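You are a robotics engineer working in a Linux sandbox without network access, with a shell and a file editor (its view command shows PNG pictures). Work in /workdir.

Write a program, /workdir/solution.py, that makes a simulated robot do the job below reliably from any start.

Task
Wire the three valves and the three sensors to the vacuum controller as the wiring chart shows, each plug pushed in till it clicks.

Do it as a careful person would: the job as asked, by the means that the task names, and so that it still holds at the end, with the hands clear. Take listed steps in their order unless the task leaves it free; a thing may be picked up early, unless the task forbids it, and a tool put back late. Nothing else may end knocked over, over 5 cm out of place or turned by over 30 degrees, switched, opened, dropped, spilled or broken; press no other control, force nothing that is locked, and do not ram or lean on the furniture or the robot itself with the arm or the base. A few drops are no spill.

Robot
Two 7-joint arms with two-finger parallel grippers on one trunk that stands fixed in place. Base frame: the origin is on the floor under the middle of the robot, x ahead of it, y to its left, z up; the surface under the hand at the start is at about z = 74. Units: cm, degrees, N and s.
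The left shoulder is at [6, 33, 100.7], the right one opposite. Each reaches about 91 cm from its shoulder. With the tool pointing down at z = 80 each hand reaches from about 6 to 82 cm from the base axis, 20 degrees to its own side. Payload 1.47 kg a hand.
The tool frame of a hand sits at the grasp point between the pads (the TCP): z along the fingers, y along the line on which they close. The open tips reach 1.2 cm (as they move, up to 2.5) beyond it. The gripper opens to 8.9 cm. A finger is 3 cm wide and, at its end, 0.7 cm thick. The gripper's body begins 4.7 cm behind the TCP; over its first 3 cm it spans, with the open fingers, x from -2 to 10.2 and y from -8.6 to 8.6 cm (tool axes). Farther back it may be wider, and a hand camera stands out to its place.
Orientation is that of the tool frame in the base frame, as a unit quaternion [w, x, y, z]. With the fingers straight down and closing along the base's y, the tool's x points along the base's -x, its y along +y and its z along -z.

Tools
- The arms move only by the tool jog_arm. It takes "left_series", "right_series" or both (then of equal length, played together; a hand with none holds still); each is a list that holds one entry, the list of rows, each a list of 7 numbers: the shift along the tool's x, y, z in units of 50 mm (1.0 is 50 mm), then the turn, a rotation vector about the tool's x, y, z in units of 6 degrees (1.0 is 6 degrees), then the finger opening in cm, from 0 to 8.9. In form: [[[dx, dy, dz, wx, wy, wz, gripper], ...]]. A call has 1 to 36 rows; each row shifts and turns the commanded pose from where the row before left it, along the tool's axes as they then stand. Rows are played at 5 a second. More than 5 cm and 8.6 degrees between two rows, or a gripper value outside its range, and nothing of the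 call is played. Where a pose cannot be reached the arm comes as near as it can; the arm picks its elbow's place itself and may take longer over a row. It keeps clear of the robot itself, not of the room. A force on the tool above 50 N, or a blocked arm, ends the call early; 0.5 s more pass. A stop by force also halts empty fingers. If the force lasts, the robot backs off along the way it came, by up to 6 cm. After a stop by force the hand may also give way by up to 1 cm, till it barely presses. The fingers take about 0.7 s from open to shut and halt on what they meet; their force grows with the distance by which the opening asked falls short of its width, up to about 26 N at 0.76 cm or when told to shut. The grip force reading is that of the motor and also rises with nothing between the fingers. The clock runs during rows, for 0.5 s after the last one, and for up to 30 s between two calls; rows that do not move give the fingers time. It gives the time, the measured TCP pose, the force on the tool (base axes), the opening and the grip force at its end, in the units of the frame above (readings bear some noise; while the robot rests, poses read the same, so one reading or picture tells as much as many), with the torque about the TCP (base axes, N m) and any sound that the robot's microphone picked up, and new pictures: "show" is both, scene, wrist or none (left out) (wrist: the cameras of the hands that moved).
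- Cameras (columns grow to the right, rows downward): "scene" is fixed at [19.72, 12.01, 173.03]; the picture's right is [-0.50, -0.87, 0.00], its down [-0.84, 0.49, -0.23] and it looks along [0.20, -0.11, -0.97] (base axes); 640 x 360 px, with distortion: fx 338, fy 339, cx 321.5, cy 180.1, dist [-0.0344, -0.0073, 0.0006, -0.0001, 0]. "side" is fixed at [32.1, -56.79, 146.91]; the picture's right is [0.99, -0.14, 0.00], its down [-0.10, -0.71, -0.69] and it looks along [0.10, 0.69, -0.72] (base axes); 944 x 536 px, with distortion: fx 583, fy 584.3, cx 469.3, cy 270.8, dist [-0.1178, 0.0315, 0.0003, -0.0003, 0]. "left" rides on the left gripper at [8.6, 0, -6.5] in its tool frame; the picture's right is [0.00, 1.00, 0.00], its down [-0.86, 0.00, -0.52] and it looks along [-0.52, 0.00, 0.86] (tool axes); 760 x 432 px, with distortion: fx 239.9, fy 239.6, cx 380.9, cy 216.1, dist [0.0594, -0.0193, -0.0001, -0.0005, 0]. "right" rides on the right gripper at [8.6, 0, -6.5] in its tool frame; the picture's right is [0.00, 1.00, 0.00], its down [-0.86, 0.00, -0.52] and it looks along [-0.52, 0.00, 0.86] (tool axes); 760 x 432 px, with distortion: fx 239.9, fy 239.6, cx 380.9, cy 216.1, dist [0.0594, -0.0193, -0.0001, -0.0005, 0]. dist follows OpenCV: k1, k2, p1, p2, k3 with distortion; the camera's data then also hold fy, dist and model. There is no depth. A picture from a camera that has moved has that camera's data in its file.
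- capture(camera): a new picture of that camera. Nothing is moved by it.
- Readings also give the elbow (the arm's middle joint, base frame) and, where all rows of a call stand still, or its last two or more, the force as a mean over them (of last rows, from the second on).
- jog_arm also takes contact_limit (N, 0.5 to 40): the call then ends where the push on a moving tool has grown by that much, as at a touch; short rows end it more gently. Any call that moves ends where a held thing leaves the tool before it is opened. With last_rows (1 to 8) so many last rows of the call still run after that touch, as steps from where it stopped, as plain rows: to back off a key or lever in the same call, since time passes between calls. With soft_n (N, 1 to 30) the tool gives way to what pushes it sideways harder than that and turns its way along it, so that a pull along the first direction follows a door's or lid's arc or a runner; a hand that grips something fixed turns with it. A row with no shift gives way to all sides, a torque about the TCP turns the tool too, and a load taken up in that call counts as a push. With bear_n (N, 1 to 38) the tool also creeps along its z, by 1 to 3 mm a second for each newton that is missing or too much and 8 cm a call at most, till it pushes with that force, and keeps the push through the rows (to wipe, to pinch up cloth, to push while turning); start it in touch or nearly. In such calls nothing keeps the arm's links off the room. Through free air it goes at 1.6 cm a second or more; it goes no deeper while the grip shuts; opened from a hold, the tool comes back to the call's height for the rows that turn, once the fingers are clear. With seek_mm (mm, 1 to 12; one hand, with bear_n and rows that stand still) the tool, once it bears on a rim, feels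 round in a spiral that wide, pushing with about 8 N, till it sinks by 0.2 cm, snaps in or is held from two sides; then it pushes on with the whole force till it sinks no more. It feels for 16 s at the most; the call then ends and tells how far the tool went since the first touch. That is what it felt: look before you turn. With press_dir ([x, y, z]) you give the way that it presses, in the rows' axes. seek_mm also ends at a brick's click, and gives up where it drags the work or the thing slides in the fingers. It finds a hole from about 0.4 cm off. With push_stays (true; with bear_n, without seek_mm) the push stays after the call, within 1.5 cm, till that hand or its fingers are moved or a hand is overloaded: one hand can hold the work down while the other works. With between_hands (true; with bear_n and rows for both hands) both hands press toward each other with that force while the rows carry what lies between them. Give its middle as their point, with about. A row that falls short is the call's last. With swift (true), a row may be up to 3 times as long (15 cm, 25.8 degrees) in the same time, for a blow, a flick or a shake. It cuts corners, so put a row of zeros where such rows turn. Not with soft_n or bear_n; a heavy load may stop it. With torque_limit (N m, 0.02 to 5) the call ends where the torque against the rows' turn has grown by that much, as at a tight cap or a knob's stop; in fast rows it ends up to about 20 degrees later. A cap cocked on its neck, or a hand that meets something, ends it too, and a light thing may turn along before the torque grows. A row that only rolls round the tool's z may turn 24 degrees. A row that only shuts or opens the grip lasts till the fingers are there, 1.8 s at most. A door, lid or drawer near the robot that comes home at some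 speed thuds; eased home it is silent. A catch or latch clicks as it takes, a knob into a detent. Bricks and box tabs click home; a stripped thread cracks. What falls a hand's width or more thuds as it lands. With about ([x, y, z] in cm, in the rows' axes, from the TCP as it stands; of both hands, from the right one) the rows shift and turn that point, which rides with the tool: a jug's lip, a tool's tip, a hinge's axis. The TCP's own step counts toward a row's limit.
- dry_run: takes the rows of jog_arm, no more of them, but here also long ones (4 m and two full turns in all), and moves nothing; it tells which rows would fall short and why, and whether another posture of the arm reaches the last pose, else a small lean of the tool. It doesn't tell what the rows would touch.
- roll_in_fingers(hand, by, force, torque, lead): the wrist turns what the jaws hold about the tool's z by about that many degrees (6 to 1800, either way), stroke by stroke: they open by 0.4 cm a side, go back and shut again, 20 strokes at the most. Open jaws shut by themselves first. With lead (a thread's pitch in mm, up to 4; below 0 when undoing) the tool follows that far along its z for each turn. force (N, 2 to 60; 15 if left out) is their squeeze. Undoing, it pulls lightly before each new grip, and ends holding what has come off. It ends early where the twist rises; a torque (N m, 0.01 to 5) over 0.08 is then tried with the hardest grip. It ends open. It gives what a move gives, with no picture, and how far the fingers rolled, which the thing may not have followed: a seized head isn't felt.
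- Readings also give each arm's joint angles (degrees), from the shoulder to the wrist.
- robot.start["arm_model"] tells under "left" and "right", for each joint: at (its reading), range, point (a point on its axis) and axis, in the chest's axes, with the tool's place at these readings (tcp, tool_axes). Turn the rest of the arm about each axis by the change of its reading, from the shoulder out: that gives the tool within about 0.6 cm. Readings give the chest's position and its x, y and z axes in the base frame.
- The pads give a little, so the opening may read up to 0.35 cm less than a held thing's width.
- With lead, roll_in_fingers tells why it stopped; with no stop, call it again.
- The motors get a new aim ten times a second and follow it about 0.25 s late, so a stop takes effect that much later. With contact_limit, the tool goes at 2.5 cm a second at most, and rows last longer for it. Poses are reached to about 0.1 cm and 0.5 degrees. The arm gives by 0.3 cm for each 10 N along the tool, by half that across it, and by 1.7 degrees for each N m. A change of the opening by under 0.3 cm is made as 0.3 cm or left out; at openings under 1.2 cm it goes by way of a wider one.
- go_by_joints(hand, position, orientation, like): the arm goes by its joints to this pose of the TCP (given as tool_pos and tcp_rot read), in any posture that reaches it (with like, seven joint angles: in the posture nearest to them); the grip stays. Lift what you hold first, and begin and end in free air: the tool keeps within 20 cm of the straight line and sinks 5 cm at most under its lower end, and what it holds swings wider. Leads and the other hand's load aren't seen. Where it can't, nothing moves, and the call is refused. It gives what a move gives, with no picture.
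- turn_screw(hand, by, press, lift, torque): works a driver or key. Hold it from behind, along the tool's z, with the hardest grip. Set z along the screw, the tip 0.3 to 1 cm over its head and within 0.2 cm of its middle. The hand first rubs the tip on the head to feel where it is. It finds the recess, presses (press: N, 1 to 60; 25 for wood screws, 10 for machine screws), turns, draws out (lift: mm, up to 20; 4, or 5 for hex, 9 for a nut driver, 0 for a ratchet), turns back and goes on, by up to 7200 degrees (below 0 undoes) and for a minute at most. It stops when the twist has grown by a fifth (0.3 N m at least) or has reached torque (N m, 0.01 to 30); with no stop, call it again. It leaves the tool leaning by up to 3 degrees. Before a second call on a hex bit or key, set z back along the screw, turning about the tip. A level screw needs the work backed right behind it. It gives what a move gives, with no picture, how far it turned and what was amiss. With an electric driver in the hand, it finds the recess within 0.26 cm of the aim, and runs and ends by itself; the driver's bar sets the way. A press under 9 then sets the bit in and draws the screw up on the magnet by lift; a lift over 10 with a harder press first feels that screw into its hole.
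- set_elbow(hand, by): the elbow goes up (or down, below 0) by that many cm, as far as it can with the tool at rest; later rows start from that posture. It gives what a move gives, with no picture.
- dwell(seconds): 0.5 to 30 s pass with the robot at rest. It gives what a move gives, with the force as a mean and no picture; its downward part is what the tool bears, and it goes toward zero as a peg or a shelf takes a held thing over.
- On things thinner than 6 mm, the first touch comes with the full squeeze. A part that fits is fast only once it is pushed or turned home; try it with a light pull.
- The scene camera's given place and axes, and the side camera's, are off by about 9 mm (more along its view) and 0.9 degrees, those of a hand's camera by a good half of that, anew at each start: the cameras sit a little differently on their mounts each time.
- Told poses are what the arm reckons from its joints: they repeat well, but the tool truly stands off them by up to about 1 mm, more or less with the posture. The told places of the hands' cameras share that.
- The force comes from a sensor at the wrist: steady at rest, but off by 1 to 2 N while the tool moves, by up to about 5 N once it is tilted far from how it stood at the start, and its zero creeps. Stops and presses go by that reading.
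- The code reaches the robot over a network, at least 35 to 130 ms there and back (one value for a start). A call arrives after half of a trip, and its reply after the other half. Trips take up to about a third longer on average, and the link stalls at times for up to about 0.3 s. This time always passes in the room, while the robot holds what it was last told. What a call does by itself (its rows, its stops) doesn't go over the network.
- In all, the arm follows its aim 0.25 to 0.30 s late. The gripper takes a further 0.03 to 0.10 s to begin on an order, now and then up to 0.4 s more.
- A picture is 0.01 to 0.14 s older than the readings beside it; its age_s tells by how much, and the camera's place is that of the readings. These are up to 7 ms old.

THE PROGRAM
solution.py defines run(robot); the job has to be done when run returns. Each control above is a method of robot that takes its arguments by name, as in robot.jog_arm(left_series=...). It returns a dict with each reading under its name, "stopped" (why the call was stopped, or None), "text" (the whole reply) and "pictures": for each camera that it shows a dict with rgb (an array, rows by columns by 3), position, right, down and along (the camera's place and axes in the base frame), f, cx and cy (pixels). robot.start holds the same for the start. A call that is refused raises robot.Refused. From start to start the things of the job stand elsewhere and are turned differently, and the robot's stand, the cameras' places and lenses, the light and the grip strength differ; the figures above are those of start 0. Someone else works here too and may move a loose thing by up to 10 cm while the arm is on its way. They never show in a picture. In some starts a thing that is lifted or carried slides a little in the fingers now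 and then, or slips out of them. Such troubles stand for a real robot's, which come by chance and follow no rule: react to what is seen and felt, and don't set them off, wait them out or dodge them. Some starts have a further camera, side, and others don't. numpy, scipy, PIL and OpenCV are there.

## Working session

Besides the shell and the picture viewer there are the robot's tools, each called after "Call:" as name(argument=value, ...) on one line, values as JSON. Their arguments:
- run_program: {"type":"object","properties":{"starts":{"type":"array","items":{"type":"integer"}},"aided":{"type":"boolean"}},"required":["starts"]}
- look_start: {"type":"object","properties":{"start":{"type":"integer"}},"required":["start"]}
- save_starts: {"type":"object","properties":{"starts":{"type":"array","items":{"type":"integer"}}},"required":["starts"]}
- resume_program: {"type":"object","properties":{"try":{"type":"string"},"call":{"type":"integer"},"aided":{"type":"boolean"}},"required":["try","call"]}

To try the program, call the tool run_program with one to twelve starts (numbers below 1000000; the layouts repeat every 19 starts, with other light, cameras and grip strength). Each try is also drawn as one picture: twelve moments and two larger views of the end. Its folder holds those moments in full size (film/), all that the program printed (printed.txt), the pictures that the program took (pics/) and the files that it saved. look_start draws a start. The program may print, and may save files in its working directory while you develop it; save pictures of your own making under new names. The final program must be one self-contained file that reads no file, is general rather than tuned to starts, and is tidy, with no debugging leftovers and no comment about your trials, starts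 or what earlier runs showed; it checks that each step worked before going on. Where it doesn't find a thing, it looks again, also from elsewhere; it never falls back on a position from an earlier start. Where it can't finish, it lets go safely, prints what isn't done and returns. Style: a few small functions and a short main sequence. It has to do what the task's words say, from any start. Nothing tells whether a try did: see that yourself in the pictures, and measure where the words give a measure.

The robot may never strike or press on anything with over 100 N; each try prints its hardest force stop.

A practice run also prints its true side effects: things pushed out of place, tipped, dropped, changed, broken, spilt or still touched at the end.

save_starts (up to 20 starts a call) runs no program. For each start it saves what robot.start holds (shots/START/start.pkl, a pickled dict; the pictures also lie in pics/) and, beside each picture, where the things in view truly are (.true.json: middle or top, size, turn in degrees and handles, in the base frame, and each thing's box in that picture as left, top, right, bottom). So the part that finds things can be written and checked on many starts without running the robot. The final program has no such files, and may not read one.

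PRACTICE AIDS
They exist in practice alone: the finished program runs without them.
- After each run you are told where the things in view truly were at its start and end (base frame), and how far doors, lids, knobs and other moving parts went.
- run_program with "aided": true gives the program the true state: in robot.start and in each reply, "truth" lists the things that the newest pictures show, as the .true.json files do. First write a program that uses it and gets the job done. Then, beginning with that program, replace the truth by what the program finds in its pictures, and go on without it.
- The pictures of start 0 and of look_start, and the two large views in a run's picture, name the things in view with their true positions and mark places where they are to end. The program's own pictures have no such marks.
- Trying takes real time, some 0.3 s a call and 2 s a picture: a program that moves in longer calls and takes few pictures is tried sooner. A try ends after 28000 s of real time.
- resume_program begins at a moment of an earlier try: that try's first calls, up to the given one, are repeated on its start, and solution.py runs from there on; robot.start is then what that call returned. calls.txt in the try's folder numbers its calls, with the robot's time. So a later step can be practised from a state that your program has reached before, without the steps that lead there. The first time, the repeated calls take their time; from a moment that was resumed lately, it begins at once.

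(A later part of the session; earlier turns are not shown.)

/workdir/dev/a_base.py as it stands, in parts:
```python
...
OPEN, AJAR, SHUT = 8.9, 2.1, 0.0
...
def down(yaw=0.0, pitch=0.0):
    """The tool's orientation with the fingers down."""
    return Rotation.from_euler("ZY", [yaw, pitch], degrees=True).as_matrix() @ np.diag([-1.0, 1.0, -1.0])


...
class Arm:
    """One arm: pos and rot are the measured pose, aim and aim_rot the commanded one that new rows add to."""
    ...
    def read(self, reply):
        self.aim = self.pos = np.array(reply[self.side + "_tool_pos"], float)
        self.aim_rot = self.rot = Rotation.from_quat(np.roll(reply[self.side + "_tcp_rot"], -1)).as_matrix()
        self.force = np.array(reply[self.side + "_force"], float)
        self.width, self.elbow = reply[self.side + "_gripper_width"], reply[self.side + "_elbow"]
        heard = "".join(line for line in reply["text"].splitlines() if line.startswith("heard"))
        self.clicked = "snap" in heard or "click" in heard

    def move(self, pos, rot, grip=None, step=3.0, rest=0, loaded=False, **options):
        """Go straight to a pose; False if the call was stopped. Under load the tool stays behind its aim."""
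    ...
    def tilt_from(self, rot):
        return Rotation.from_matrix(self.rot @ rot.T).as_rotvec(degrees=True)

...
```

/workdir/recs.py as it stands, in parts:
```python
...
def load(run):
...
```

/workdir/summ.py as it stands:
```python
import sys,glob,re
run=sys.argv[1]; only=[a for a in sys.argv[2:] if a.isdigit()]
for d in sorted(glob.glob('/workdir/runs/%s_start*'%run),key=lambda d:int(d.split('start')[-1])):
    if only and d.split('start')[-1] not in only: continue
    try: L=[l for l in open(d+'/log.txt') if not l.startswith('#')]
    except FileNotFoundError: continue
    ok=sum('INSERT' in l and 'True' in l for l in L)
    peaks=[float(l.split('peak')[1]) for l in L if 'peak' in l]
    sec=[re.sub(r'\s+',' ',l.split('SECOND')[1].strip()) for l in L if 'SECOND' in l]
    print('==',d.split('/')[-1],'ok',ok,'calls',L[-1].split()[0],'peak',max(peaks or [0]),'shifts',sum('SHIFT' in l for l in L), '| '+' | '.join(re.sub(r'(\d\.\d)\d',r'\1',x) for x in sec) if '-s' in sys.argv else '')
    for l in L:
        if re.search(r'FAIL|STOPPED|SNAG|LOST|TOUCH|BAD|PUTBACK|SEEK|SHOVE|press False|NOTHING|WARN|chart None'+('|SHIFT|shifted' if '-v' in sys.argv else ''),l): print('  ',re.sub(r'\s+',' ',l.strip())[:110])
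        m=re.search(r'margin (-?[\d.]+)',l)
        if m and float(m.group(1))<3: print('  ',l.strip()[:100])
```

Call:
run_program(starts=[11,13,14,17,18,0,6,12], aided=true)

```text
start 11: the program ran to its end; ended at 722 s after 403 calls; force stops 0; side effects: none; picture: runs/021_start11/film.png
truly, at the start (base frame, cm): orange lead middle [33.2, 1.1, 74.3]; orange plug middle [40.0, 7.8, 74.6], turned 122.0 degrees; orange plug middle [42.2, 3.7, 74.6], turned 122.0 degrees; orange lead middle [31.1, 12.8, 74.3]; orange plug middle [39.1, 18.0, 74.6], turned 109.0 degrees; orange plug middle [40.6, 13.7, 74.6], turned 109.0 degrees; orange lead middle [23.8, 23.9, 74.3]; orange plug middle [33.3, 24.5, 74.6], turned 80.0 degrees; orange plug middle [32.4, 20.0, 74.6], turned 80.0 degrees; blue lead middle [30.9, -9.1, 74.8]; blue plug middle [39.6, -5.0, 74.6], turned -58.0 degrees; blue plug middle [39.7, -8.2, 74.7], turned -94.0 degrees; blue lead middle [26.0, -12.5, 74.3]; blue plug middle [35.7, -11.2, 74.6], turned 84.0 degrees; blue plug middle [35.1, -15.8, 74.6], turned 84.0 degrees; blue lead middle [31.5, -29.6, 74.3]
truly, at the end (base frame, cm): orange lead middle [38.2, 9.9, 76.1]; orange plug middle [46.7, 16.8, 77.6], turned 91.0 degrees; orange plug middle [46.7, 2.9, 77.6], turned 90.0 degrees; orange lead middle [38.0, 15.9, 75.9]; orange plug middle [46.6, 21.5, 77.6], turned 90.0 degrees; orange plug middle [46.7, 10.5, 77.6], turned 90.0 degrees; orange lead middle [39.1, 16.5, 76.6]; orange plug middle [46.7, 26.2, 77.6], turned 90.0 degrees; orange plug middle [46.7, 6.7, 77.6], turned 89.0 degrees; blue lead middle [40.6, -9.9, 76.5]; blue plug middle [46.9, -19.5, 77.6], turned 90.0 degrees; blue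 plug middle [46.9, -0.9, 77.6], turned -90.0 degrees; blue lead middle [38.0, -9.2, 75.8]; blue plug middle [46.9, -4.7, 77.6], turned 90.0 degrees; blue plug middle [47.0, -14.8, 77.6], turned 90.0 degrees; blue lead middle [38.5, -16.3, 76.3]

start 13: the program ran to its end; ended at 1206 s after 712 calls; force stops 0; side effects: none; picture: runs/021_start13/film.png
truly, at the start (base frame, cm): orange lead middle [36.4, 10.4, 74.3]; orange plug middle [45.7, 12.0, 74.6], turned 87.0 degrees; orange plug middle [45.5, 7.4, 74.6], turned 86.0 degrees; orange lead middle [35.8, 17.7, 74.3]; orange plug middle [44.9, 20.4, 74.6], turned 93.0 degrees; orange plug middle [45.1, 15.8, 74.6], turned 93.0 degrees; orange lead middle [31.1, 28.0, 74.3]; orange plug middle [39.7, 32.1, 74.6], turned 101.0 degrees; orange plug middle [40.6, 27.5, 74.6], turned 101.0 degrees; blue lead middle [38.5, 3.8, 74.3]; blue plug middle [48.3, 3.1, 74.6], turned 72.0 degrees; blue plug middle [46.8, -1.3, 74.6], turned 72.0 degrees; blue lead middle [31.7, -9.3, 74.3]; blue plug middle [40.5, -5.4, 74.6], turned 100.0 degrees; blue plug middle [41.4, -10.0, 74.6], turned 100.0 degrees; blue lead middle [36.5, -23.4, 74.3]
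truly, at the end (base frame, cm): orange lead middle [43.2, 14.9, 76.2]; orange plug middle [51.7, 21.8, 77.6], turned 91.0 degrees; orange plug middle [51.8, 7.9, 77.6], turned 90.0 degrees; orange lead middle [43.0, 21.0, 75.9]; orange plug middle [51.8, 26.5, 77.6], turned 90.0 degrees; orange plug middle [51.7, 15.5, 77.6], turned 90.0 degrees; orange lead middle [40.1, 16.5, 75.3]; orange plug middle [40.6, 29.6, 74.7], turned 163.0 degrees; orange plug middle [51.8, 11.7, 77.5], turned 90.0 degrees; blue lead middle [44.0, -5.1, 76.4]; blue plug middle [52.0, 4.1, 77.6], turned 90.0 degrees; blue plug middle [52.0, -14.5, 77.6], turned 90.0 degrees; blue lead middle [42.9, -4.8, 76.0]; blue plug middle [51.9, 0.3, 77.6], turned 90.0 degrees; blue plug middle [51.9, -9.8, 77.6], turned 90.0 degrees; blue lead middle [43.4, -11.3, 76.3]
The valves are not wired: 1 of their 6 plugs are not in

start 14: the program ran to its end; ended at 695 s after 400 calls; force stops 0; side effects: none; picture: runs/021_start14/film.png
truly, at the start (base frame, cm): orange lead middle [46.7, -1.4, 74.3]; orange plug middle [55.0, 3.2, 74.6], turned 105.0 degrees; orange plug middle [56.2, -1.2, 74.6], turned 105.0 degrees; orange lead middle [47.1, 13.7, 74.3]; orange plug middle [56.5, 13.1, 74.6], turned 72.0 degrees; orange plug middle [55.1, 8.7, 74.6], turned 72.0 degrees; orange lead middle [47.3, 26.1, 74.3]; orange plug middle [56.6, 27.9, 74.6], turned 87.0 degrees; orange plug middle [56.3, 23.3, 74.6], turned 87.0 degrees; blue lead middle [46.3, -8.5, 74.3]; blue plug middle [55.6, -5.4, 74.6], turned 95.0 degrees; blue plug middle [55.9, -10.0, 74.6], turned 95.0 degrees; blue lead middle [40.7, -14.5, 74.3]; blue plug middle [50.1, -16.9, 74.6], turned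 62.0 degrees; blue plug middle [48.0, -21.0, 74.6], turned 62.0 degrees; blue lead middle [43.4, -25.5, 74.3]
truly, at the end (base frame, cm): orange lead middle [53.2, 4.9, 76.2]; orange plug middle [61.6, 11.8, 77.6], turned 91.0 degrees; orange plug middle [61.8, -2.1, 77.6], turned 90.0 degrees; orange lead middle [53.0, 10.9, 75.9]; orange plug middle [61.7, 16.5, 77.6], turned 90.0 degrees; orange plug middle [61.7, 5.5, 77.6], turned 90.0 degrees; orange lead middle [54.1, 11.5, 76.7]; orange plug middle [61.8, 21.2, 77.6], turned 90.0 degrees; orange plug middle [61.7, 1.8, 77.6], turned 89.0 degrees; blue lead middle [53.9, -15.2, 76.4]; blue plug middle [61.9, -5.9, 77.6], turned 91.0 degrees; blue plug middle [61.9, -24.5, 77.6], turned 90.0 degrees; blue lead middle [53.9, -14.8, 76.1]; blue plug middle [62.0, -19.8, 77.6], turned 89.0 degrees; blue plug middle [62.0, -9.7, 77.6], turned 91.0 degrees; blue lead middle [53.3, -21.3, 76.4]

start 17: the program ran to its end; ended at 794 s after 444 calls; force stops 0; side effects: none; picture: runs/021_start17/film.png
truly, at the start (base frame, cm): orange lead middle [32.7, 7.1, 74.3]; orange plug middle [41.9, 9.4, 74.6], turned 90.0 degrees; orange plug middle [41.9, 4.8, 74.6], turned 90.0 degrees; orange lead middle [25.3, 16.3, 74.3]; orange plug middle [34.7, 16.8, 74.6], turned 79.0 degrees; orange plug middle [33.9, 12.3, 74.6], turned 79.0 degrees; orange lead middle [28.7, 22.8, 74.3]; orange plug middle [37.8, 25.4, 74.6], turned 92.0 degrees; orange plug middle [37.9, 20.8, 74.6], turned 92.0 degrees; blue lead middle [25.9, -0.8, 74.3]; blue plug middle [35.4, 1.0, 74.6], turned 87.0 degrees; blue plug middle [35.2, -3.6, 74.6], turned 87.0 degrees; blue lead middle [29.6, -12.3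, 74.3]; blue plug middle [39.1, -10.1, 74.6], turned 89.0 degrees; blue plug middle [39.0, -14.7, 74.6], turned 89.0 degrees; blue lead middle [24.8, -21.3, 74.3]
truly, at the end (base frame, cm): orange lead middle [38.3, 9.8, 75.9]; orange plug middle [46.8, 16.8, 77.6], turned 91.0 degrees; orange plug middle [46.7, 3.0, 77.6], turned 89.0 degrees; orange lead middle [37.9, 15.9, 76.4]; orange plug middle [46.7, 21.5, 77.5], turned 89.0 degrees; orange plug middle [46.8, 10.5, 77.6], turned 90.0 degrees; orange lead middle [39.0, 16.3, 76.5]; orange plug middle [46.7, 26.1, 77.6], turned 93.0 degrees; orange plug middle [46.7, 6.8, 77.6], turned 87.0 degrees; blue lead middle [39.0, -10.1, 76.3]; blue plug middle [47.0, -0.9, 77.6], turned 90.0 degrees; blue plug middle [47.0, -19.5, 77.6], turned 90.0 degrees; blue lead middle [37.9, -9.8, 76.0]; blue plug middle [47.0, -4.7, 77.6], turned 90.0 degrees; blue plug middle [47.0, -14.8, 77.6], turned 90.0 degrees; blue lead middle [38.4, -16.3, 76.4]

start 18: the program ran to its end; ended at 867 s after 463 calls; force stops 0; side effects: none; picture: runs/021_start18/film.png
truly, at the start (base frame, cm): orange lead middle [37.9, 11.5, 74.3]; orange plug middle [47.2, 12.9, 74.6], turned 85.0 degrees; orange plug middle [46.8, 8.3, 74.6], turned 85.0 degrees; orange lead middle [28.4, 19.8, 74.3]; orange plug middle [37.8, 20.9, 74.7], turned 82.0 degrees; orange plug middle [37.3, 16.3, 74.6], turned 82.0 degrees; orange lead middle [34.0, 24.4, 74.4]; orange plug middle [41.3, 30.3, 74.6], turned 115.0 degrees; orange plug middle [43.3, 26.2, 74.6], turned 115.0 degrees; blue lead middle [32.3, 2.1, 74.3]; blue plug middle [41.6, 4.8, 74.6], turned 92.0 degrees; blue plug middle [41.8, 0.2, 74.6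], turned 92.0 degrees; blue lead middle [31.1, -9.4, 74.3]; blue plug middle [40.7, -7.8, 74.6], turned 86.0 degrees; blue plug middle [40.3, -12.4, 74.6], turned 86.0 degrees; blue lead middle [33.5, -20.5, 74.3]
truly, at the end (base frame, cm): orange lead middle [43.2, 14.6, 75.9]; orange plug middle [51.6, 21.7, 77.5], turned 91.0 degrees; orange plug middle [51.8, 7.9, 77.6], turned 90.0 degrees; orange lead middle [43.5, 21.4, 76.1]; orange plug middle [51.7, 26.5, 77.6], turned 90.0 degrees; orange plug middle [51.7, 15.5, 77.6], turned 90.0 degrees; orange lead middle [44.1, 21.1, 76.3]; orange plug middle [51.7, 31.1, 77.6], turned 93.0 degrees; orange plug middle [51.8, 11.7, 77.6], turned 89.0 degrees; blue lead middle [44.0, -5.2, 76.3]; blue plug middle [51.9, 4.1, 77.6], turned 91.0 degrees; blue plug middle [52.0, -14.5, 77.6], turned 90.0 degrees; blue lead middle [42.9, -4.8, 76.0]; blue plug middle [52.0, 0.3, 77.6], turned 90.0 degrees; blue plug middle [52.0, -9.8, 77.6], turned 90.0 degrees; blue lead middle [43.4, -11.3, 76.3]

start 0: the program ran to its end; ended at 1135 s after 569 calls; force stops 0; side effects: none; picture: runs/021_start0/film.png
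truly, at the start (base frame, cm): orange lead middle [31.5, 13.6, 74.5]; orange plug middle [40.6, 11.0, 74.6], turned 64.0 degrees; orange plug middle [38.6, 7.6, 74.6], turned 63.0 degrees; orange lead middle [33.6, 18.9, 74.3]; orange plug middle [42.6, 21.6, 74.6], turned 96.0 degrees; orange plug middle [42.8, 18.0, 74.6], turned 98.0 degrees; orange lead middle [31.5, 34.5, 74.3]; orange plug middle [40.9, 33.7, 74.6], turned 71.0 degrees; orange plug middle [39.4, 29.4, 74.6], turned 71.0 degrees; blue lead middle [38.6, -0.2, 74.3]; blue plug middle [48.1, 2.0, 74.6], turned 89.0 degrees; blue plug middle [48.0, -2.6, 74.6], turned 89.0 degrees; blue lead middle [30.3, -5.9, 74.3]; blue plug middle [40.0, -6.5, 74.6], turned 73.0 degrees; blue plug middle [38.7, -10.9, 74.6], turned 73.0 degrees; blue lead middle [37.0, -22.0, 74.3]
truly, at the end (base frame, cm): orange lead middle [43.2, 14.9, 76.2]; orange plug middle [51.8, 21.8, 77.6], turned 90.0 degrees; orange plug middle [51.7, 7.9, 77.6], turned 90.0 degrees; orange lead middle [43.0, 20.8, 75.9]; orange plug middle [51.7, 26.5, 77.6], turned 90.0 degrees; orange plug middle [51.8, 15.5, 77.6], turned 90.0 degrees; orange lead middle [44.2, 21.5, 76.3]; orange plug middle [51.8, 31.2, 77.5], turned 91.0 degrees; orange plug middle [51.8, 11.7, 77.6], turned 90.0 degrees; blue lead middle [44.2, -5.5, 76.3]; blue plug middle [52.0, 4.1, 77.6], turned 90.0 degrees; blue plug middle [52.0, -14.5, 77.6], turned 90.0 degrees; blue lead middle [43.0, -5.0, 76.6]; blue plug middle [51.9, 0.3, 77.6], turned 90.0 degrees; blue plug middle [52.0, -9.8, 77.6], turned 90.0 degrees; blue lead middle [43.5, -11.4, 76.2]

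start 6: the program ran to its end; ended at 691 s after 395 calls; force stops 0; side effects: none; picture: runs/021_start6/film.png
truly, at the start (base frame, cm): orange lead middle [31.7, 7.1, 74.6]; orange plug middle [38.2, 14.0, 74.7], turned 122.0 degrees; orange plug middle [40.9, 9.6, 74.7], turned 119.0 degrees; orange lead middle [39.7, 18.8, 74.3]; orange plug middle [48.9, 20.8, 74.6], turned 88.0 degrees; orange plug middle [48.8, 16.2, 74.6], turned 88.0 degrees; orange lead middle [36.8, 31.1, 74.3]; orange plug middle [44.3, 36.9, 74.6], turned 114.0 degrees; orange plug middle [46.2, 32.7, 74.6], turned 114.0 degrees; blue lead middle [34.3, 7.0, 74.3]; blue plug middle [43.7, 4.6, 74.6], turned 62.0 degrees; blue plug middle [41.7, 0.5, 74.6], turned 60.0 degrees; blue lead middle [37.0, -10.3, 74.3]; blue plug middle [46.2, -7.1, 74.6], turned 96.0 degrees; blue plug middle [46.7, -11.7, 74.6], turned 95.0 degrees; blue lead middle [38.9, -17.8, 74.3]
truly, at the end (base frame, cm): orange lead middle [43.1, 14.9, 76.1]; orange plug middle [51.7, 21.8, 77.6], turned 91.0 degrees; orange plug middle [51.6, 7.9, 77.5], turned 90.0 degrees; orange lead middle [43.0, 20.9, 75.9]; orange plug middle [51.7, 26.5, 77.6], turned 90.0 degrees; orange plug middle [51.8, 15.5, 77.6], turned 90.0 degrees; orange lead middle [44.1, 21.4, 76.6]; orange plug middle [51.6, 31.2, 77.6], turned 90.0 degrees; orange plug middle [51.8, 11.7, 77.6], turned 89.0 degrees; blue lead middle [43.9, -5.1, 76.3]; blue plug middle [52.0, 4.1, 77.6], turned 90.0 degrees; blue plug middle [51.9, -14.5, 77.6], turned 90.0 degrees; blue lead middle [42.9, -4.7, 76.0]; blue plug middle [52.0, 0.3, 77.6], turned 90.0 degrees; blue plug middle [51.9, -9.8, 77.6], turned 90.0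 degrees; blue lead middle [43.5, -11.3, 76.3]

start 12: the program ran to its end; ended at 802 s after 449 calls; force stops 0; side effects: none; picture: runs/021_start12/film.png
truly, at the start (base frame, cm): orange lead middle [34.6, 7.6, 74.3]; orange plug middle [43.8, 10.1, 74.6], turned 91.0 degrees; orange plug middle [43.8, 5.5, 74.6], turned 91.0 degrees; orange lead middle [30.4, 19.3, 74.3]; orange plug middle [39.4, 16.6, 74.6], turned 59.0 degrees; orange plug middle [37.2, 12.5, 74.6], turned 60.0 degrees; orange lead middle [30.2, 18.6, 74.9]; orange plug middle [35.2, 26.3, 74.6], turned -29.0 degrees; orange plug middle [38.5, 21.5, 74.6], turned -76.0 degrees; blue lead middle [33.6, -7.6, 74.5]; blue plug middle [41.4, -1.9, 74.7], turned 113.0 degrees; blue plug middle [43.1, -5.8, 74.7], turned 111.0 degrees; blue lead middle [35.0, -11.1, 74.3]; blue plug middle [44.8, -11.7, 74.6], turned 72.0 degrees; blue plug middle [43.1, -16.1, 74.6], turned 76.0 degrees; blue lead middle [28.4, -25.7, 74.3]
truly, at the end (base frame, cm): orange lead middle [43.3, 9.8, 75.9]; orange plug middle [51.7, 16.8, 77.6], turned 91.0 degrees; orange plug middle [51.7, 2.9, 77.6], turned 89.0 degrees; orange lead middle [44.1, 16.5, 76.4]; orange plug middle [51.8, 26.2, 77.6], turned 91.0 degrees; orange plug middle [51.7, 6.7, 77.6], turned 90.0 degrees; orange lead middle [43.8, 16.1, 77.3]; orange plug middle [51.7, 21.5, 77.7], turned -89.0 degrees; orange plug middle [51.8, 10.5, 77.6], turned -91.0 degrees; blue lead middle [44.0, -10.1, 76.8]; blue plug middle [52.0, -19.5, 77.6], turned -90.0 degrees; blue plug middle [52.0, -0.9, 77.6], turned -89.0 degrees; blue lead middle [42.9, -9.7, 76.0]; blue plug middle [51.9, -4.7, 77.6], turned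 90.0 degrees; blue plug middle [52.0, -14.8, 77.6], turned 90.0 degrees; blue lead middle [43.4, -16.3, 76.5]
```

```bash
cd /workdir && python3 summ.py 021 | cut -c1-120 | head -90
```

```text
== 021_start0 ok 12 calls 567 peak 21.2 shifts 12 
   299 RISE SNAG 10.89 [ 0.9 -0.2 -2.5]
   301 RISE SNAG 11.46 [-0.2 0.1 -2.2]
   349 RISE SNAG 9.86 [ 1.6 0.2 -2.5]
   351 RISE SNAG 10.80 [ 1.8 0. -3.3]
   353 RISE SNAG 10.09 [-1.1 0.5 -1.8]
   355 RISE SNAG 11.39 [ 2. 0.4 -3.9]
   442 pinch [0.01 0.03 0.61] TOUCH
   453 pinch [0.11 0.08 0.24] TOUCH
   474 RISE SNAG 9.40 [ 1.1 -0.3 -1.5]
   476 RISE SNAG 12.29 [ 1.6 0.2 -2.7]
== 021_start6 ok 12 calls 393 peak 21.9 shifts 1 
== 021_start11 ok 12 calls 401 peak 20.2 shifts 2 
== 021_start12 ok 12 calls 447 peak 23.7 shifts 4 
== 021_start13 ok 11 calls 709 peak 20.5 shifts 17 
   171 pinch [-1.42 1.8 19.06] TOUCH
   210 pinch [-1.28 1.45 18.88] TOUCH
   285 pinch [-1.38 1.84 19.12] TOUCH
   285 BADGRASP
   299 pinch [-1.27 1.39 18.91] TOUCH
   418 pinch [-1.3 1.41 18.87] TOUCH
   432 pinch [-1.27 1.9 19.05] TOUCH
   432 BADGRASP
   482 pinch [-1.34 1.41 18.95] TOUCH
   517 pinch [-1.29 1.75 18.96] TOUCH
   517 BADGRASP
   523 FAIL 1 of their 6 plugs are not in
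== 021_start14 ok 12 calls 398 peak 24.6 shifts 1 
== 021_start17 ok 12 calls 442 peak 22.7 shifts 3 
   198 LIFT STOPPED 7.52 [ 3.1 2.2 -1.3] 1.22
   198 PUTBACK 1.22
   212 pinch [ 0.02 -0.07 0.28] TOUCH
== 021_start18 ok 12 calls 460 peak 22.4 shifts 5 
   104 plugs 2 3 (([-9. 24.89] 63) ([-10.24 4.21] -46)) WARN
   185 RISE SNAG 12.01 [ 3.4 0.5 -2.4]
```

```bash
cd /workdir && grep -v "^#" runs/021_start13/log.txt | grep -E "PLAN|SECOND|hover|SHIFT|shifted|TOUCH|BAD|INSERT|turn|FAIL" | sed 's/TRUE.*//' | cut -c1-140 | awk '$1>110 && $1<330'
```

```text
  123 INSERT 5 True time 209.90
  125 PLAN ((4 0 [-13.  21.] 22)) 3.54
  127 [015_hover] hover [-12.59  21.47] 11 crowding [0.  0.3 0.3] pin 0.00 
  150 INSERT 4 True time 259.70
  152 SECOND 4 [-13.  24.] 73
  154 [018_hover] hover [-12.57  23.55] 73 crowding [0.  0.3 0.3] pin 0.00 
  155   turn 72.96 [ -1.78   2.4  -14.51] (23.89 10.89 91.90)
  159   turn 72.96 [ 0.28  0.2  -9.23] (22.70 10.11 91.70)
  162   SHIFT grip [-0.4  0.   0. ] move [-4.84  0.87] spin 20 lift 0.60 cost 0.08
  163   turn 72.96 [ 0.16 -0.02 -9.23] (23.20 10.41 91.70)
  167   turn 72.96 [ 0.3  -0.21 -8.91] (23.22 10.39 91.69)
  171   pinch [-1.42  1.8  19.06] TOUCH
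  174 SECOND 4 [-13.  24.] 73
  176 [020_hover] hover [-12.61  23.54] 72 crowding [0.  0.3 0.3] pin 0.00 
  177   turn 72.23 [ -1.4    2.11 -13.53] (23.62 10.69 91.82)
  181   turn 72.23 [ 0.23 -0.12 -9.01] (22.90 10.21 91.69)
  184   SHIFT grip [-3.32 -0.07 -0.35] move [-4.22  0.78] spin 23 lift 0.60 cost 0.42
  185   turn 70.00 [ 0.39 -0.15 -9.61] (21.09 8.89 91.70)
  189   turn 70.00 [ 0.47  0.33 -9.56] (21.19 9.01 91.71)
  195 SECOND 4 [-13.  24.] 72
  197 [022_hover] hover [-12.59  23.52] 73 crowding [0.  0.3 0.3] pin 0.00 
  198   turn 73.25 [ -1.33   2.16 -14.81] (23.90 10.89 91.80)
  202   turn 73.25 [ 0.23 -0.12 -9.68] (22.89 10.21 91.70)
  205   SHIFT grip [ 1.2 -0.   0. ] move [-6.96  0.87] spin 26 lift 0.60 cost 0.57
  206   turn 73.25 [ 0.21  0.3  -8.03] (24.10 11.10 91.70)
  210   pinch [-1.28  1.45 18.88] TOUCH
  213 SECOND 4 [-13.  24.] 73
  215 [024_hover] hover [-12.59  23.52] 73 crowding [0.  0.3 0.3] pin 0.00 
  216   turn 73.02 [ -1.58   2.12 -14.67] (23.81 10.89 91.80)
  220   turn 73.02 [-0.23  0.12 -9.39] (22.89 10.19 91.80)
  223   SHIFT grip [-7.8   0.16 -0.35] move [-3.16  0.47] spin 29 lift 0.60 cost 0.60
  224   turn 67.50 [ -0.1   -0.06 -10.91] (18.81 7.61 91.79)
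  228   turn 67.50 [  0.22   0.29 -11.16] (18.52 7.50 91.80)
  234 SECOND 4 [-13.  24.] 72
  236 [026_hover] hover [-12.59  23.54] 74 crowding [0.  0.3 0.3] pin 0.00 
  237   turn 73.79 [ -1.61   1.95 -15.35] (23.81 10.90 91.79)
  241   turn 73.79 [ 0.21  0.3  -9.9 ] (23.00 10.20 91.80)
  244   SHIFT grip [-12.64   1.02  -0.35] move [-0.88  0.02] spin 32 lift 0.60 cost 0.67
  245   turn 63.75 [  0.19   0.12 -12.44] (15.19 6.10 91.80)
  248   turn 63.75 [  0.19   0.12 -12.59] (15.28 6.21 91.82)
  253 SECOND 4 [-13.  24.] 73
  255 [028_hover] hover [-12.58  23.53] 73 crowding [0.  0.3 0.3] pin 0.00 
  256   turn 73.15 [ -1.21   1.82 -14.71] (23.70 10.79 91.70)
  260   turn 73.15 [ 0.32 -0.05 -9.93] (22.80 10.09 91.69)
  263   SHIFT grip [-2.8 -0.   0. ] move [-6.81  0.47] spin 35 lift 0.60 cost 1.04
  264   turn 73.15 [  0.3    0.37 -11.01] (21.79 9.39 91.82)
  268   turn 73.15 [  0.21   0.3  -11.01] (21.81 9.40 91.80)
  274 SECOND 4 [-13.  24.] 73
  276 [030_hover] hover [-12.59  23.57] 72 crowding [0.  0.3 0.3] pin 0.00 
  277   turn 72.34 [ -1.1    1.9  -14.06] (23.71 10.79 91.70)
  281   turn 72.34 [ 0.19  0.14 -8.71] (22.90 10.19 91.69)
  285   pinch [-1.38  1.84 19.12] TOUCH
  285   BADGRASP
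  288 SECOND 4 [-13.  24.] 73
  290 [032_hover] hover [-12.59  23.53] 73 crowding [0.  0.3 0.3] pin 0.00 
  290   SHIFT grip [ 1.2 -0.   0. ] move [-10.06   0.19] spin 38 lift 0.60 cost 1.19
  291   turn 73.24 [ -1.21   1.82 -12.95] (24.61 11.61 91.81)
  295   turn 73.24 [ 0.    0.   -7.87] (24.20 11.21 91.71)
  299   pinch [-1.27  1.39 18.91] TOUCH
  302 SECOND 4 [-13.  24.] 72
  304 [034_hover] hover [-12.58  23.5 ] 73 crowding [0.  0.3 0.3] pin 0.00 
  305   turn 72.73 [ -1.36   1.85 -14.29] (23.70 10.90 91.68)
  309   turn 72.73 [ 0.35  0.11 -9.51] (22.70 10.10 91.70)
  312   SHIFT grip [-7.99  0.12 -0.35] move [-4.46  0.17] spin 41 lift 0.60 cost 1.10
  313   turn 67.51 [  0.38   0.26 -11.69] (18.20 7.31 91.79)
  317   turn 67.51 [  0.29   0.19 -11.43] (18.30 7.42 91.78)
  323 SECOND 4 [-13.  24.] 71
  325 [036_hover] hover [-12.61  23.57] 73 crowding [0.  0.3 0.3] pin 0.00 
  326   turn 73.27 [ -1.58   2.12 -14.57] (23.90 10.91 91.79)
```

```bash
cd /workdir && grep -E "  turn|INSERT|SHIFT|carried" runs/021_start13/log.txt | awk '{n=($1=="#")?$2:$1} n<165' | cut -c1-120; echo; for d in runs/021_start*; do echo $d $(grep -E "  turn" $d/log.txt | sed 's/.*(\(.*\))/\1/' | awk '{printf "%d/%d ", ($2<0?-$2:$2), $3}' | cut -c1-230); done; grep -v "^#" runs/021_start13/log.txt | sed -n '1,3p' | cut -c1-150; sed -n '1,12p' runs/021_start13/calls.txt
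```

```text
#  26   turn 2.77 [-0.22 -0.35 -0.14] (1.60 10.80 120.08)
   35   carried [ 0.01 -0.01 -0.05] [ 0.   0.1 -0.1] 1.27 
   48 INSERT 3 True time 75.90
#  53   turn 26.92 [ 0.14 -0.08  0.02] (12.00 4.28 105.60)
   61   carried [ 0.01  0.02 -0.05] [ 0.3  0.1 -0.4] 1.25 
   75 INSERT 1 True time 121.70
#  80   turn -3.09 [-0.24 -0.34  0.21] (6.49 3.60 105.52)
   88   carried [0.02 0.04 0.02] [ 0.3  0.2 -0.3] 1.27 
   99 INSERT 2 True time 167.00
# 104   turn -46.15 [-0.04 -0.11  0.12] (5.69 4.10 107.69)
  112   carried [-0.05  0.04  0.07] [ 0.2 -0.2 -0.3] 1.25 
  123 INSERT 5 True time 209.90
# 128   turn 10.89 [ 0.25 -0.21  0.  ] (7.28 3.92 106.79)
  136   carried [-0.03  0.06 -0.07] [ 0.3  0.1 -0.6] 1.27 
  150 INSERT 4 True time 259.70
  155   turn 72.96 [ -1.78   2.4  -14.51] (23.89 10.89 91.90)
  159   turn 72.96 [ 0.28  0.2  -9.23] (22.70 10.11 91.70)
  162   SHIFT grip [-0.4  0.   0. ] move [-4.84  0.87] spin 20 lift 0.60 cost 0.08
  163   turn 72.96 [ 0.16 -0.02 -9.23] (23.20 10.41 91.70)

runs/021_start0 45/127 42/128 50/124 54/119 49/121 48/118 23/128 18/125 24/128 20/127 43/126 43/125 21/126 29/129 27/128 29/130 33/130 26/128 31/130 48/114 49/120 38/129 34/128 40/115 53/116 52/118
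runs/021_start11 43/128 43/128 37/129 42/123 57/117 53/122 45/127 44/128 38/129 25/129 58/115 34/130 46/125 47/126 45/127
runs/021_start12 30/130 34/130 41/129 53/112 58/111 54/119 50/123 36/129 39/129 30/130 31/130 37/129 42/125 49/124 57/116 53/122
runs/021_start13 10/120 4/105 3/105 4/107 3/106 10/91 10/91 10/91 10/91 10/91 10/91 8/91 9/91 10/91 10/91 11/91 10/91 10/91 7/91 7/91 10/91 10/91 6/91 6/91 10/91 10/91 9/91 9/91 10/91 10/91 11/91 11/91 10/91 10/91 7/91 7/91 10/91 10/91 6/91 6/91 1
runs/021_start14 25/127 27/127 25/126 27/124 32/129 31/129 34/130 28/129 26/127 28/128 34/130 32/130 32/130
runs/021_start17 36/129 36/129 42/128 52/123 49/125 48/125 45/126 45/127 44/127 47/125 44/127 44/127 33/129 19/125 27/126 18/123
runs/021_start18 37/128 39/128 46/127 44/128 44/128 50/120 47/126 21/126 18/122 30/130 30/130 22/122 20/122 39/129 39/129 23/128 27/129 40/129 39/129
runs/021_start6 39/128 23/128 21/128 44/128 49/116 58/114 58/115 29/130 31/130 21/127 28/129 34/130 36/130
    8 spot 0.86 ([53.4   7.   77.05] 0)
   18 cal [-0.7  -0.02  0.08 -0.2  -0.37 -0.23 53.16  6.03 77.55  0.13] (12 7 5 6 7) 0.26 0.22
   21   chart rows 0.15 3
1 1.2 s jog_arm
2 3.1 s jog_arm
3 4.9 s set_elbow
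4 6.1 s jog_arm
5 9.1 s jog_arm
6 10.4 s set_elbow
7 14.0 s jog_arm
8 14.0 s capture
9 18.1 s jog_arm
10 18.2 s capture
11 19.8 s jog_arm
12 19.9 s capture
```

```bash
cd /workdir && python3 - <<'E'
import pickle,glob,numpy as np
np.set_printoptions(precision=0,suppress=True,linewidth=200)
for d in sorted(glob.glob('shots/*/start.pkl'),key=lambda d:int(d.split('/')[1])):
    s=pickle.load(open(d,'rb'))
    print(d.split('/')[1].rjust(3),*[np.array(s[h+k]) for h in('left','right') for k in('_tool_pos','_joint angles')])
E
```

```text
  0 [ 38.  26. 112.] [  46.  -31.  -23.  118.  -12.   91. -155.] [ 45. -13. 105.] [  45.   -9.  -16.  112.   -3.   76. -150.]
  1 [ 41.  22. 104.] [  37.  -24.  -16.  127.   -7.   75. -156.] [ 44. -14. 106.] [  87.  -19.  -52.  112.  -15.   80. -140.]
  2 [ 38.   9. 110.] [  50.  -16.  -12.  112.   -3.   84. -141.] [ 43. -18. 107.] [  83.  -27.  -48.  115.  -20.   84. -140.]
  3 [ 43.  17. 106.] [  67.  -18.  -37.  116.  -11.   78. -146.] [ 44. -15. 102.] [  83.  -19.  -51.  120.  -15.   73. -142.]
  4 [ 37.  11. 108.] [  52.  -20.  -15.  118.   -5.   81. -141.] [ 38. -26. 107.] [  74.  -44.  -41.  125.  -27.   91. -139.]
  5 [ 42.  19. 102.] [  39.  -17.  -15.  125.   -5.   72. -154.] [ 42. -19. 103.] [  81.  -30.  -48.  123.  -23.   79. -139.]
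  6 [ 41.  21. 106.] [  38.  -22.  -15.  122.   -6.   79. -156.] [ 37. -12. 108.] [  62.  -21.  -22.  118.   -8.   82. -138.]
  7 [ 37.  27. 111.] [  75.  -45.  -39.  119.  -27.   98. -139.] [ 39.  -5. 105.] [  37.   -9.    4.  113.    1.   76. -140.]
  8 [ 44.  14. 101.] [  77.  -14.  -46.  119.  -11.   71. -144.] [ 45. -30. 104.] [  65.  -29.  -49.  122.  -22.   79. -156.]
  9 [ 44.  13. 105.] [  53.  -10.  -23.  113.   -4.   76. -149.] [ 40. -24. 109.] [  77.  -38.  -42.  118.  -24.   91. -139.]
 10 [ 34.  20. 112.] [  63.  -37.  -24.  121.  -14.   94. -138.] [ 39.  -3. 107.] [  38.   -7.    4.  107.    0.   80. -138.]
 11 [ 35.  17. 110.] [  62.  -32.  -24.  121.  -13.   88. -138.] [ 38. -11. 108.] [  57.  -19.  -18.  116.   -6.   82. -140.]
 12 [ 41.  23. 104.] [  37.  -24.  -17.  128.   -7.   75. -156.] [ 36. -17. 111.] [  64.  -30.  -25.  118.  -12.   90. -138.]
 13 [ 46.  34. 102.] [-57. -24.  47. 123.  18.  75. 162.] [ 38.  -9. 109.] [  46.  -15.   -8.  113.   -2.   82. -141.]
 14 [ 36.  15. 111.] [  53.  -25.  -17.  116.   -7.   88. -142.] [ 42. -19. 108.] [  82.  -29.  -47.  116.  -21.   86. -140.]
 15 [ 38.  10. 111.] [  39.  -16.   -2.  110.   -1.   86. -143.] [ 36. -28. 111.] [  75.  -49.  -38.  120.  -28.  100. -138.]
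 16 [ 44.  13. 102.] [  52.  -10.  -23.  118.   -4.   72. -149.] [ 46. -24. 101.] [  89.  -36.  -61.  122.  -32.   79. -140.]
 17 [ 45.  24. 107.] [  67.  -23.  -45.  116.  -16.   81. -153.] [ 42. -20. 103.] [  80.  -31.  -48.  125.  -23.   78. -139.]
 18 [ 40.  23. 107.] [  83.  -41.  -47.  122.  -29.   89. -135.] [ 45. -11. 102.] [  30.   -5.   -0.  114.   -0.   71. -150.]
```

```bash
cd /workdir && cat dev/a_base.py > solution.py && cat >> solution.py <<'E'

def run(robot):
    np.set_printoptions(precision=1, suppress=True, linewidth=200)
    A = [Arm(robot, 'left'), Arm(robot, 'right')]
    PA, PB = [62, -80, -41, 140, -44, 110, -145], [-118, 80, 139, 140, -44, 110, -145]
    for a, s in zip(A, (1, -1)):
        a.move([30, 42 * s, 102], down(), OPEN)
        for like in (PA, PB, PA, PA):
            try:
                r = robot.go_by_joints(hand=a.side, position=[30, 42 * s, 102], orientation=[0, 0, 1, 0], like=like); a.read(r)
                print(r['time'], a.pos, 'yaw', a.tilt_from(down()), 'elbow', np.array(r[a.side + '_elbow']), 'q', np.array(r[a.side + '_joint angles']), r['stopped'],
                  [l for l in r['text'].splitlines() if not l.startswith(('left', 'right', 'chest', 'time'))])
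            except robot.Refused as e: print('refused', e)
E
```

```text
(no output)
```

Call:
run_program(starts=[13,8], aided=true)

```text
start 13: the program ran to its end; ended at 33 s after 10 calls; force stops 0; side effects: none; picture: runs/022_start13/film.png
truly, at the start (base frame, cm): orange lead middle [36.4, 10.4, 74.3]; orange plug middle [45.7, 12.0, 74.6], turned 87.0 degrees; orange plug middle [45.5, 7.4, 74.6], turned 86.0 degrees; orange lead middle [35.8, 17.7, 74.3]; orange plug middle [44.9, 20.4, 74.6], turned 93.0 degrees; orange plug middle [45.1, 15.8, 74.6], turned 93.0 degrees; orange lead middle [31.1, 28.0, 74.3]; orange plug middle [39.7, 32.1, 74.6], turned 101.0 degrees; orange plug middle [40.6, 27.5, 74.6], turned 101.0 degrees; blue lead middle [38.5, 3.8, 74.3]; blue plug middle [48.3, 3.1, 74.6], turned 72.0 degrees; blue plug middle [46.8, -1.3, 74.6], turned 72.0 degrees; blue lead middle [31.7, -9.3, 74.3]; blue plug middle [40.5, -5.4, 74.6], turned 100.0 degrees; blue plug middle [41.4, -10.0, 74.6], turned 100.0 degrees; blue lead middle [36.5, -23.4, 74.3]
truly, at the end (base frame, cm): orange lead middle [36.4, 10.4, 74.3]; orange plug middle [45.7, 12.0, 74.6], turned 87.0 degrees; orange plug middle [45.5, 7.4, 74.6], turned 86.0 degrees; orange lead middle [35.8, 17.7, 74.3]; orange plug middle [44.9, 20.4, 74.6], turned 93.0 degrees; orange plug middle [45.1, 15.8, 74.6], turned 93.0 degrees; orange lead middle [31.1, 28.0, 74.3]; orange plug middle [39.7, 32.1, 74.6], turned 101.0 degrees; orange plug middle [40.6, 27.5, 74.6], turned 101.0 degrees; blue lead middle [38.5, 3.8, 74.3]; blue plug middle [48.3, 3.1, 74.6], turned 72.0 degrees; blue plug middle [46.8, -1.3, 74.6], turned 72.0 degrees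; blue lead middle [31.7, -9.3, 74.3]; blue plug middle [40.5, -5.4, 74.6], turned 100.0 degrees; blue plug middle [41.4, -10.0, 74.6], turned 100.0 degrees; blue lead middle [36.5, -23.4, 74.3]
8.2 [ 30.  42. 102.] yaw [ 0.1 -0.2 -0.1] elbow [ -4.7  59.  110.3] q [  60.6  -78.7  -41.3  140.3  -43.3  108.5 -146. ] None []
12.9 [ 30.  42. 102.] yaw [ 0.2  0.1 -0.1] elbow [ -3.1  60.1 108.9] q [-115.5   81.5  138.7  139.6  -44.7  111.8 -143. ] None []
17.4 [ 30.   41.9 102. ] yaw [ 0.   0.  -0.3] elbow [ -4.7  59.  110.5] q [  60.5  -78.4  -41.4  140.2  -43.   108.4 -146.2] None []
18.3 [ 30.  42. 102.] yaw [ 0.1 -0.1 -0.2] elbow [ -4.7  59.  110.5] q [  60.4  -78.3  -41.3  140.2  -43.   108.4 -146.2] None []
22.6 [ 30. -42. 102.] yaw [ 0.1 -0.2 -0.1] elbow [ -4.7 -59.  110.4] q [  60.5  -78.6  -41.4  140.2  -43.2  108.4 -146. ] None []
27.1 [ 30. -42. 102.] yaw [ 0.  -0.2  0.1] elbow [ -3.3 -60.1 108.8] q [-115.8   81.8  138.8  139.8  -44.7  111.6 -143.2] None []
31.9 [ 30.1 -42.  102. ] yaw [-0.1  0.1 -0.1] elbow [ -4.6 -59.  110.5] q [  60.7  -78.3  -41.4  140.1  -43.1  108.5 -145.8] None []
32.7 [ 30. -42. 102.] yaw [-0.2  0.  -0.1] elbow [ -4.7 -59.  110.5] q [  60.6  -78.3  -41.3  140.1  -43.1  108.5 -145.8] None []

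start 8: the program ran to its end; ended at 29 s after 10 calls; force stops 0; side effects: none; picture: runs/022_start8/film.png
truly, at the start (base frame, cm): orange lead middle [34.4, -3.2, 74.3]; orange plug middle [43.9, -2.7, 74.6], turned 79.0 degrees; orange plug middle [43.0, -7.2, 74.6], turned 79.0 degrees; orange lead middle [35.0, 8.8, 74.5]; orange plug middle [44.1, 7.9, 74.6], turned 70.0 degrees; orange plug middle [43.5, 4.4, 74.6], turned 75.0 degrees; orange lead middle [34.8, 12.3, 74.3]; orange plug middle [42.5, 17.7, 74.6], turned 115.0 degrees; orange plug middle [43.7, 14.9, 74.6], turned 119.0 degrees; blue lead middle [35.5, -18.0, 74.3]; blue plug middle [42.5, -12.1, 74.6], turned 111.0 degrees; blue plug middle [45.8, -16.6, 74.6], turned 107.0 degrees; blue lead middle [35.0, -20.5, 74.6]; blue plug middle [44.6, -21.8, 74.7], turned 70.0 degrees; blue plug middle [43.1, -25.7, 74.6], turned 70.0 degrees; blue lead middle [27.8, -34.7, 74.3]
truly, at the end (base frame, cm): orange lead middle [34.4, -3.2, 74.3]; orange plug middle [43.9, -2.7, 74.6], turned 79.0 degrees; orange plug middle [43.0, -7.2, 74.6], turned 79.0 degrees; orange lead middle [35.0, 8.8, 74.5]; orange plug middle [44.1, 7.9, 74.6], turned 70.0 degrees; orange plug middle [43.5, 4.4, 74.6], turned 75.0 degrees; orange lead middle [34.8, 12.3, 74.3]; orange plug middle [42.5, 17.7, 74.6], turned 115.0 degrees; orange plug middle [43.7, 14.9, 74.6], turned 119.0 degrees; blue lead middle [35.5, -18.0, 74.3]; blue plug middle [42.5, -12.1, 74.6], turned 111.0 degrees; blue plug middle [45.8, -16.6, 74.6], turned 107.0 degrees; blue lead middle [35.0, -20.5, 74.6]; blue plug middle [44.6, -21.8, 74.7], turned 70.0 degrees; blue plug middle [43.1, -25.7, 74.6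], turned 70.0 degrees; blue lead middle [27.8, -34.7, 74.3]
5.5 [ 30.  42. 102.] yaw [0. 0. 0.] elbow [ -4.8  59.  110.5] q [  60.4  -78.4  -41.4  140.2  -43.1  108.4 -146.1] None []
10.1 [ 29.9  42.  102. ] yaw [ 0.2 -0.1  0.1] elbow [ -3.2  60.1 108.9] q [-115.6   81.6  138.8  139.7  -44.7  111.8 -142.9] None []
14.5 [ 30.  42. 102.] yaw [0.1 0.1 0. ] elbow [ -4.7  59.  110.6] q [  60.6  -78.2  -41.5  140.1  -43.1  108.4 -146. ] None []
15.3 [ 30.  42. 102.] yaw [0.2 0.1 0.1] elbow [ -4.7  59.  110.6] q [  60.5  -78.2  -41.4  140.1  -43.1  108.4 -146. ] None []
18.5 [ 30. -42. 102.] yaw [ 0.1 -0.1  0. ] elbow [ -4.7 -59.  110.3] q [  60.5  -78.6  -41.3  140.2  -43.1  108.5 -146. ] None []
23.2 [ 30. -42. 102.] yaw [ 0.   0.1 -0.1] elbow [ -3.2 -60.1 109. ] q [-115.6   81.4  138.6  139.5  -44.6  111.8 -143. ] None []
27.9 [ 30. -42. 102.] yaw [-0.1  0.1  0.3] elbow [ -4.6 -59.  110.5] q [  60.6  -78.4  -41.4  140.1  -43.1  108.6 -146.2] None []
28.7 [ 30. -42. 102.] yaw [-0.1  0.   0.2] elbow [ -4.7 -59.  110.5] q [  60.6  -78.4  -41.4  140.1  -43.1  108.6 -146.2] None []
```

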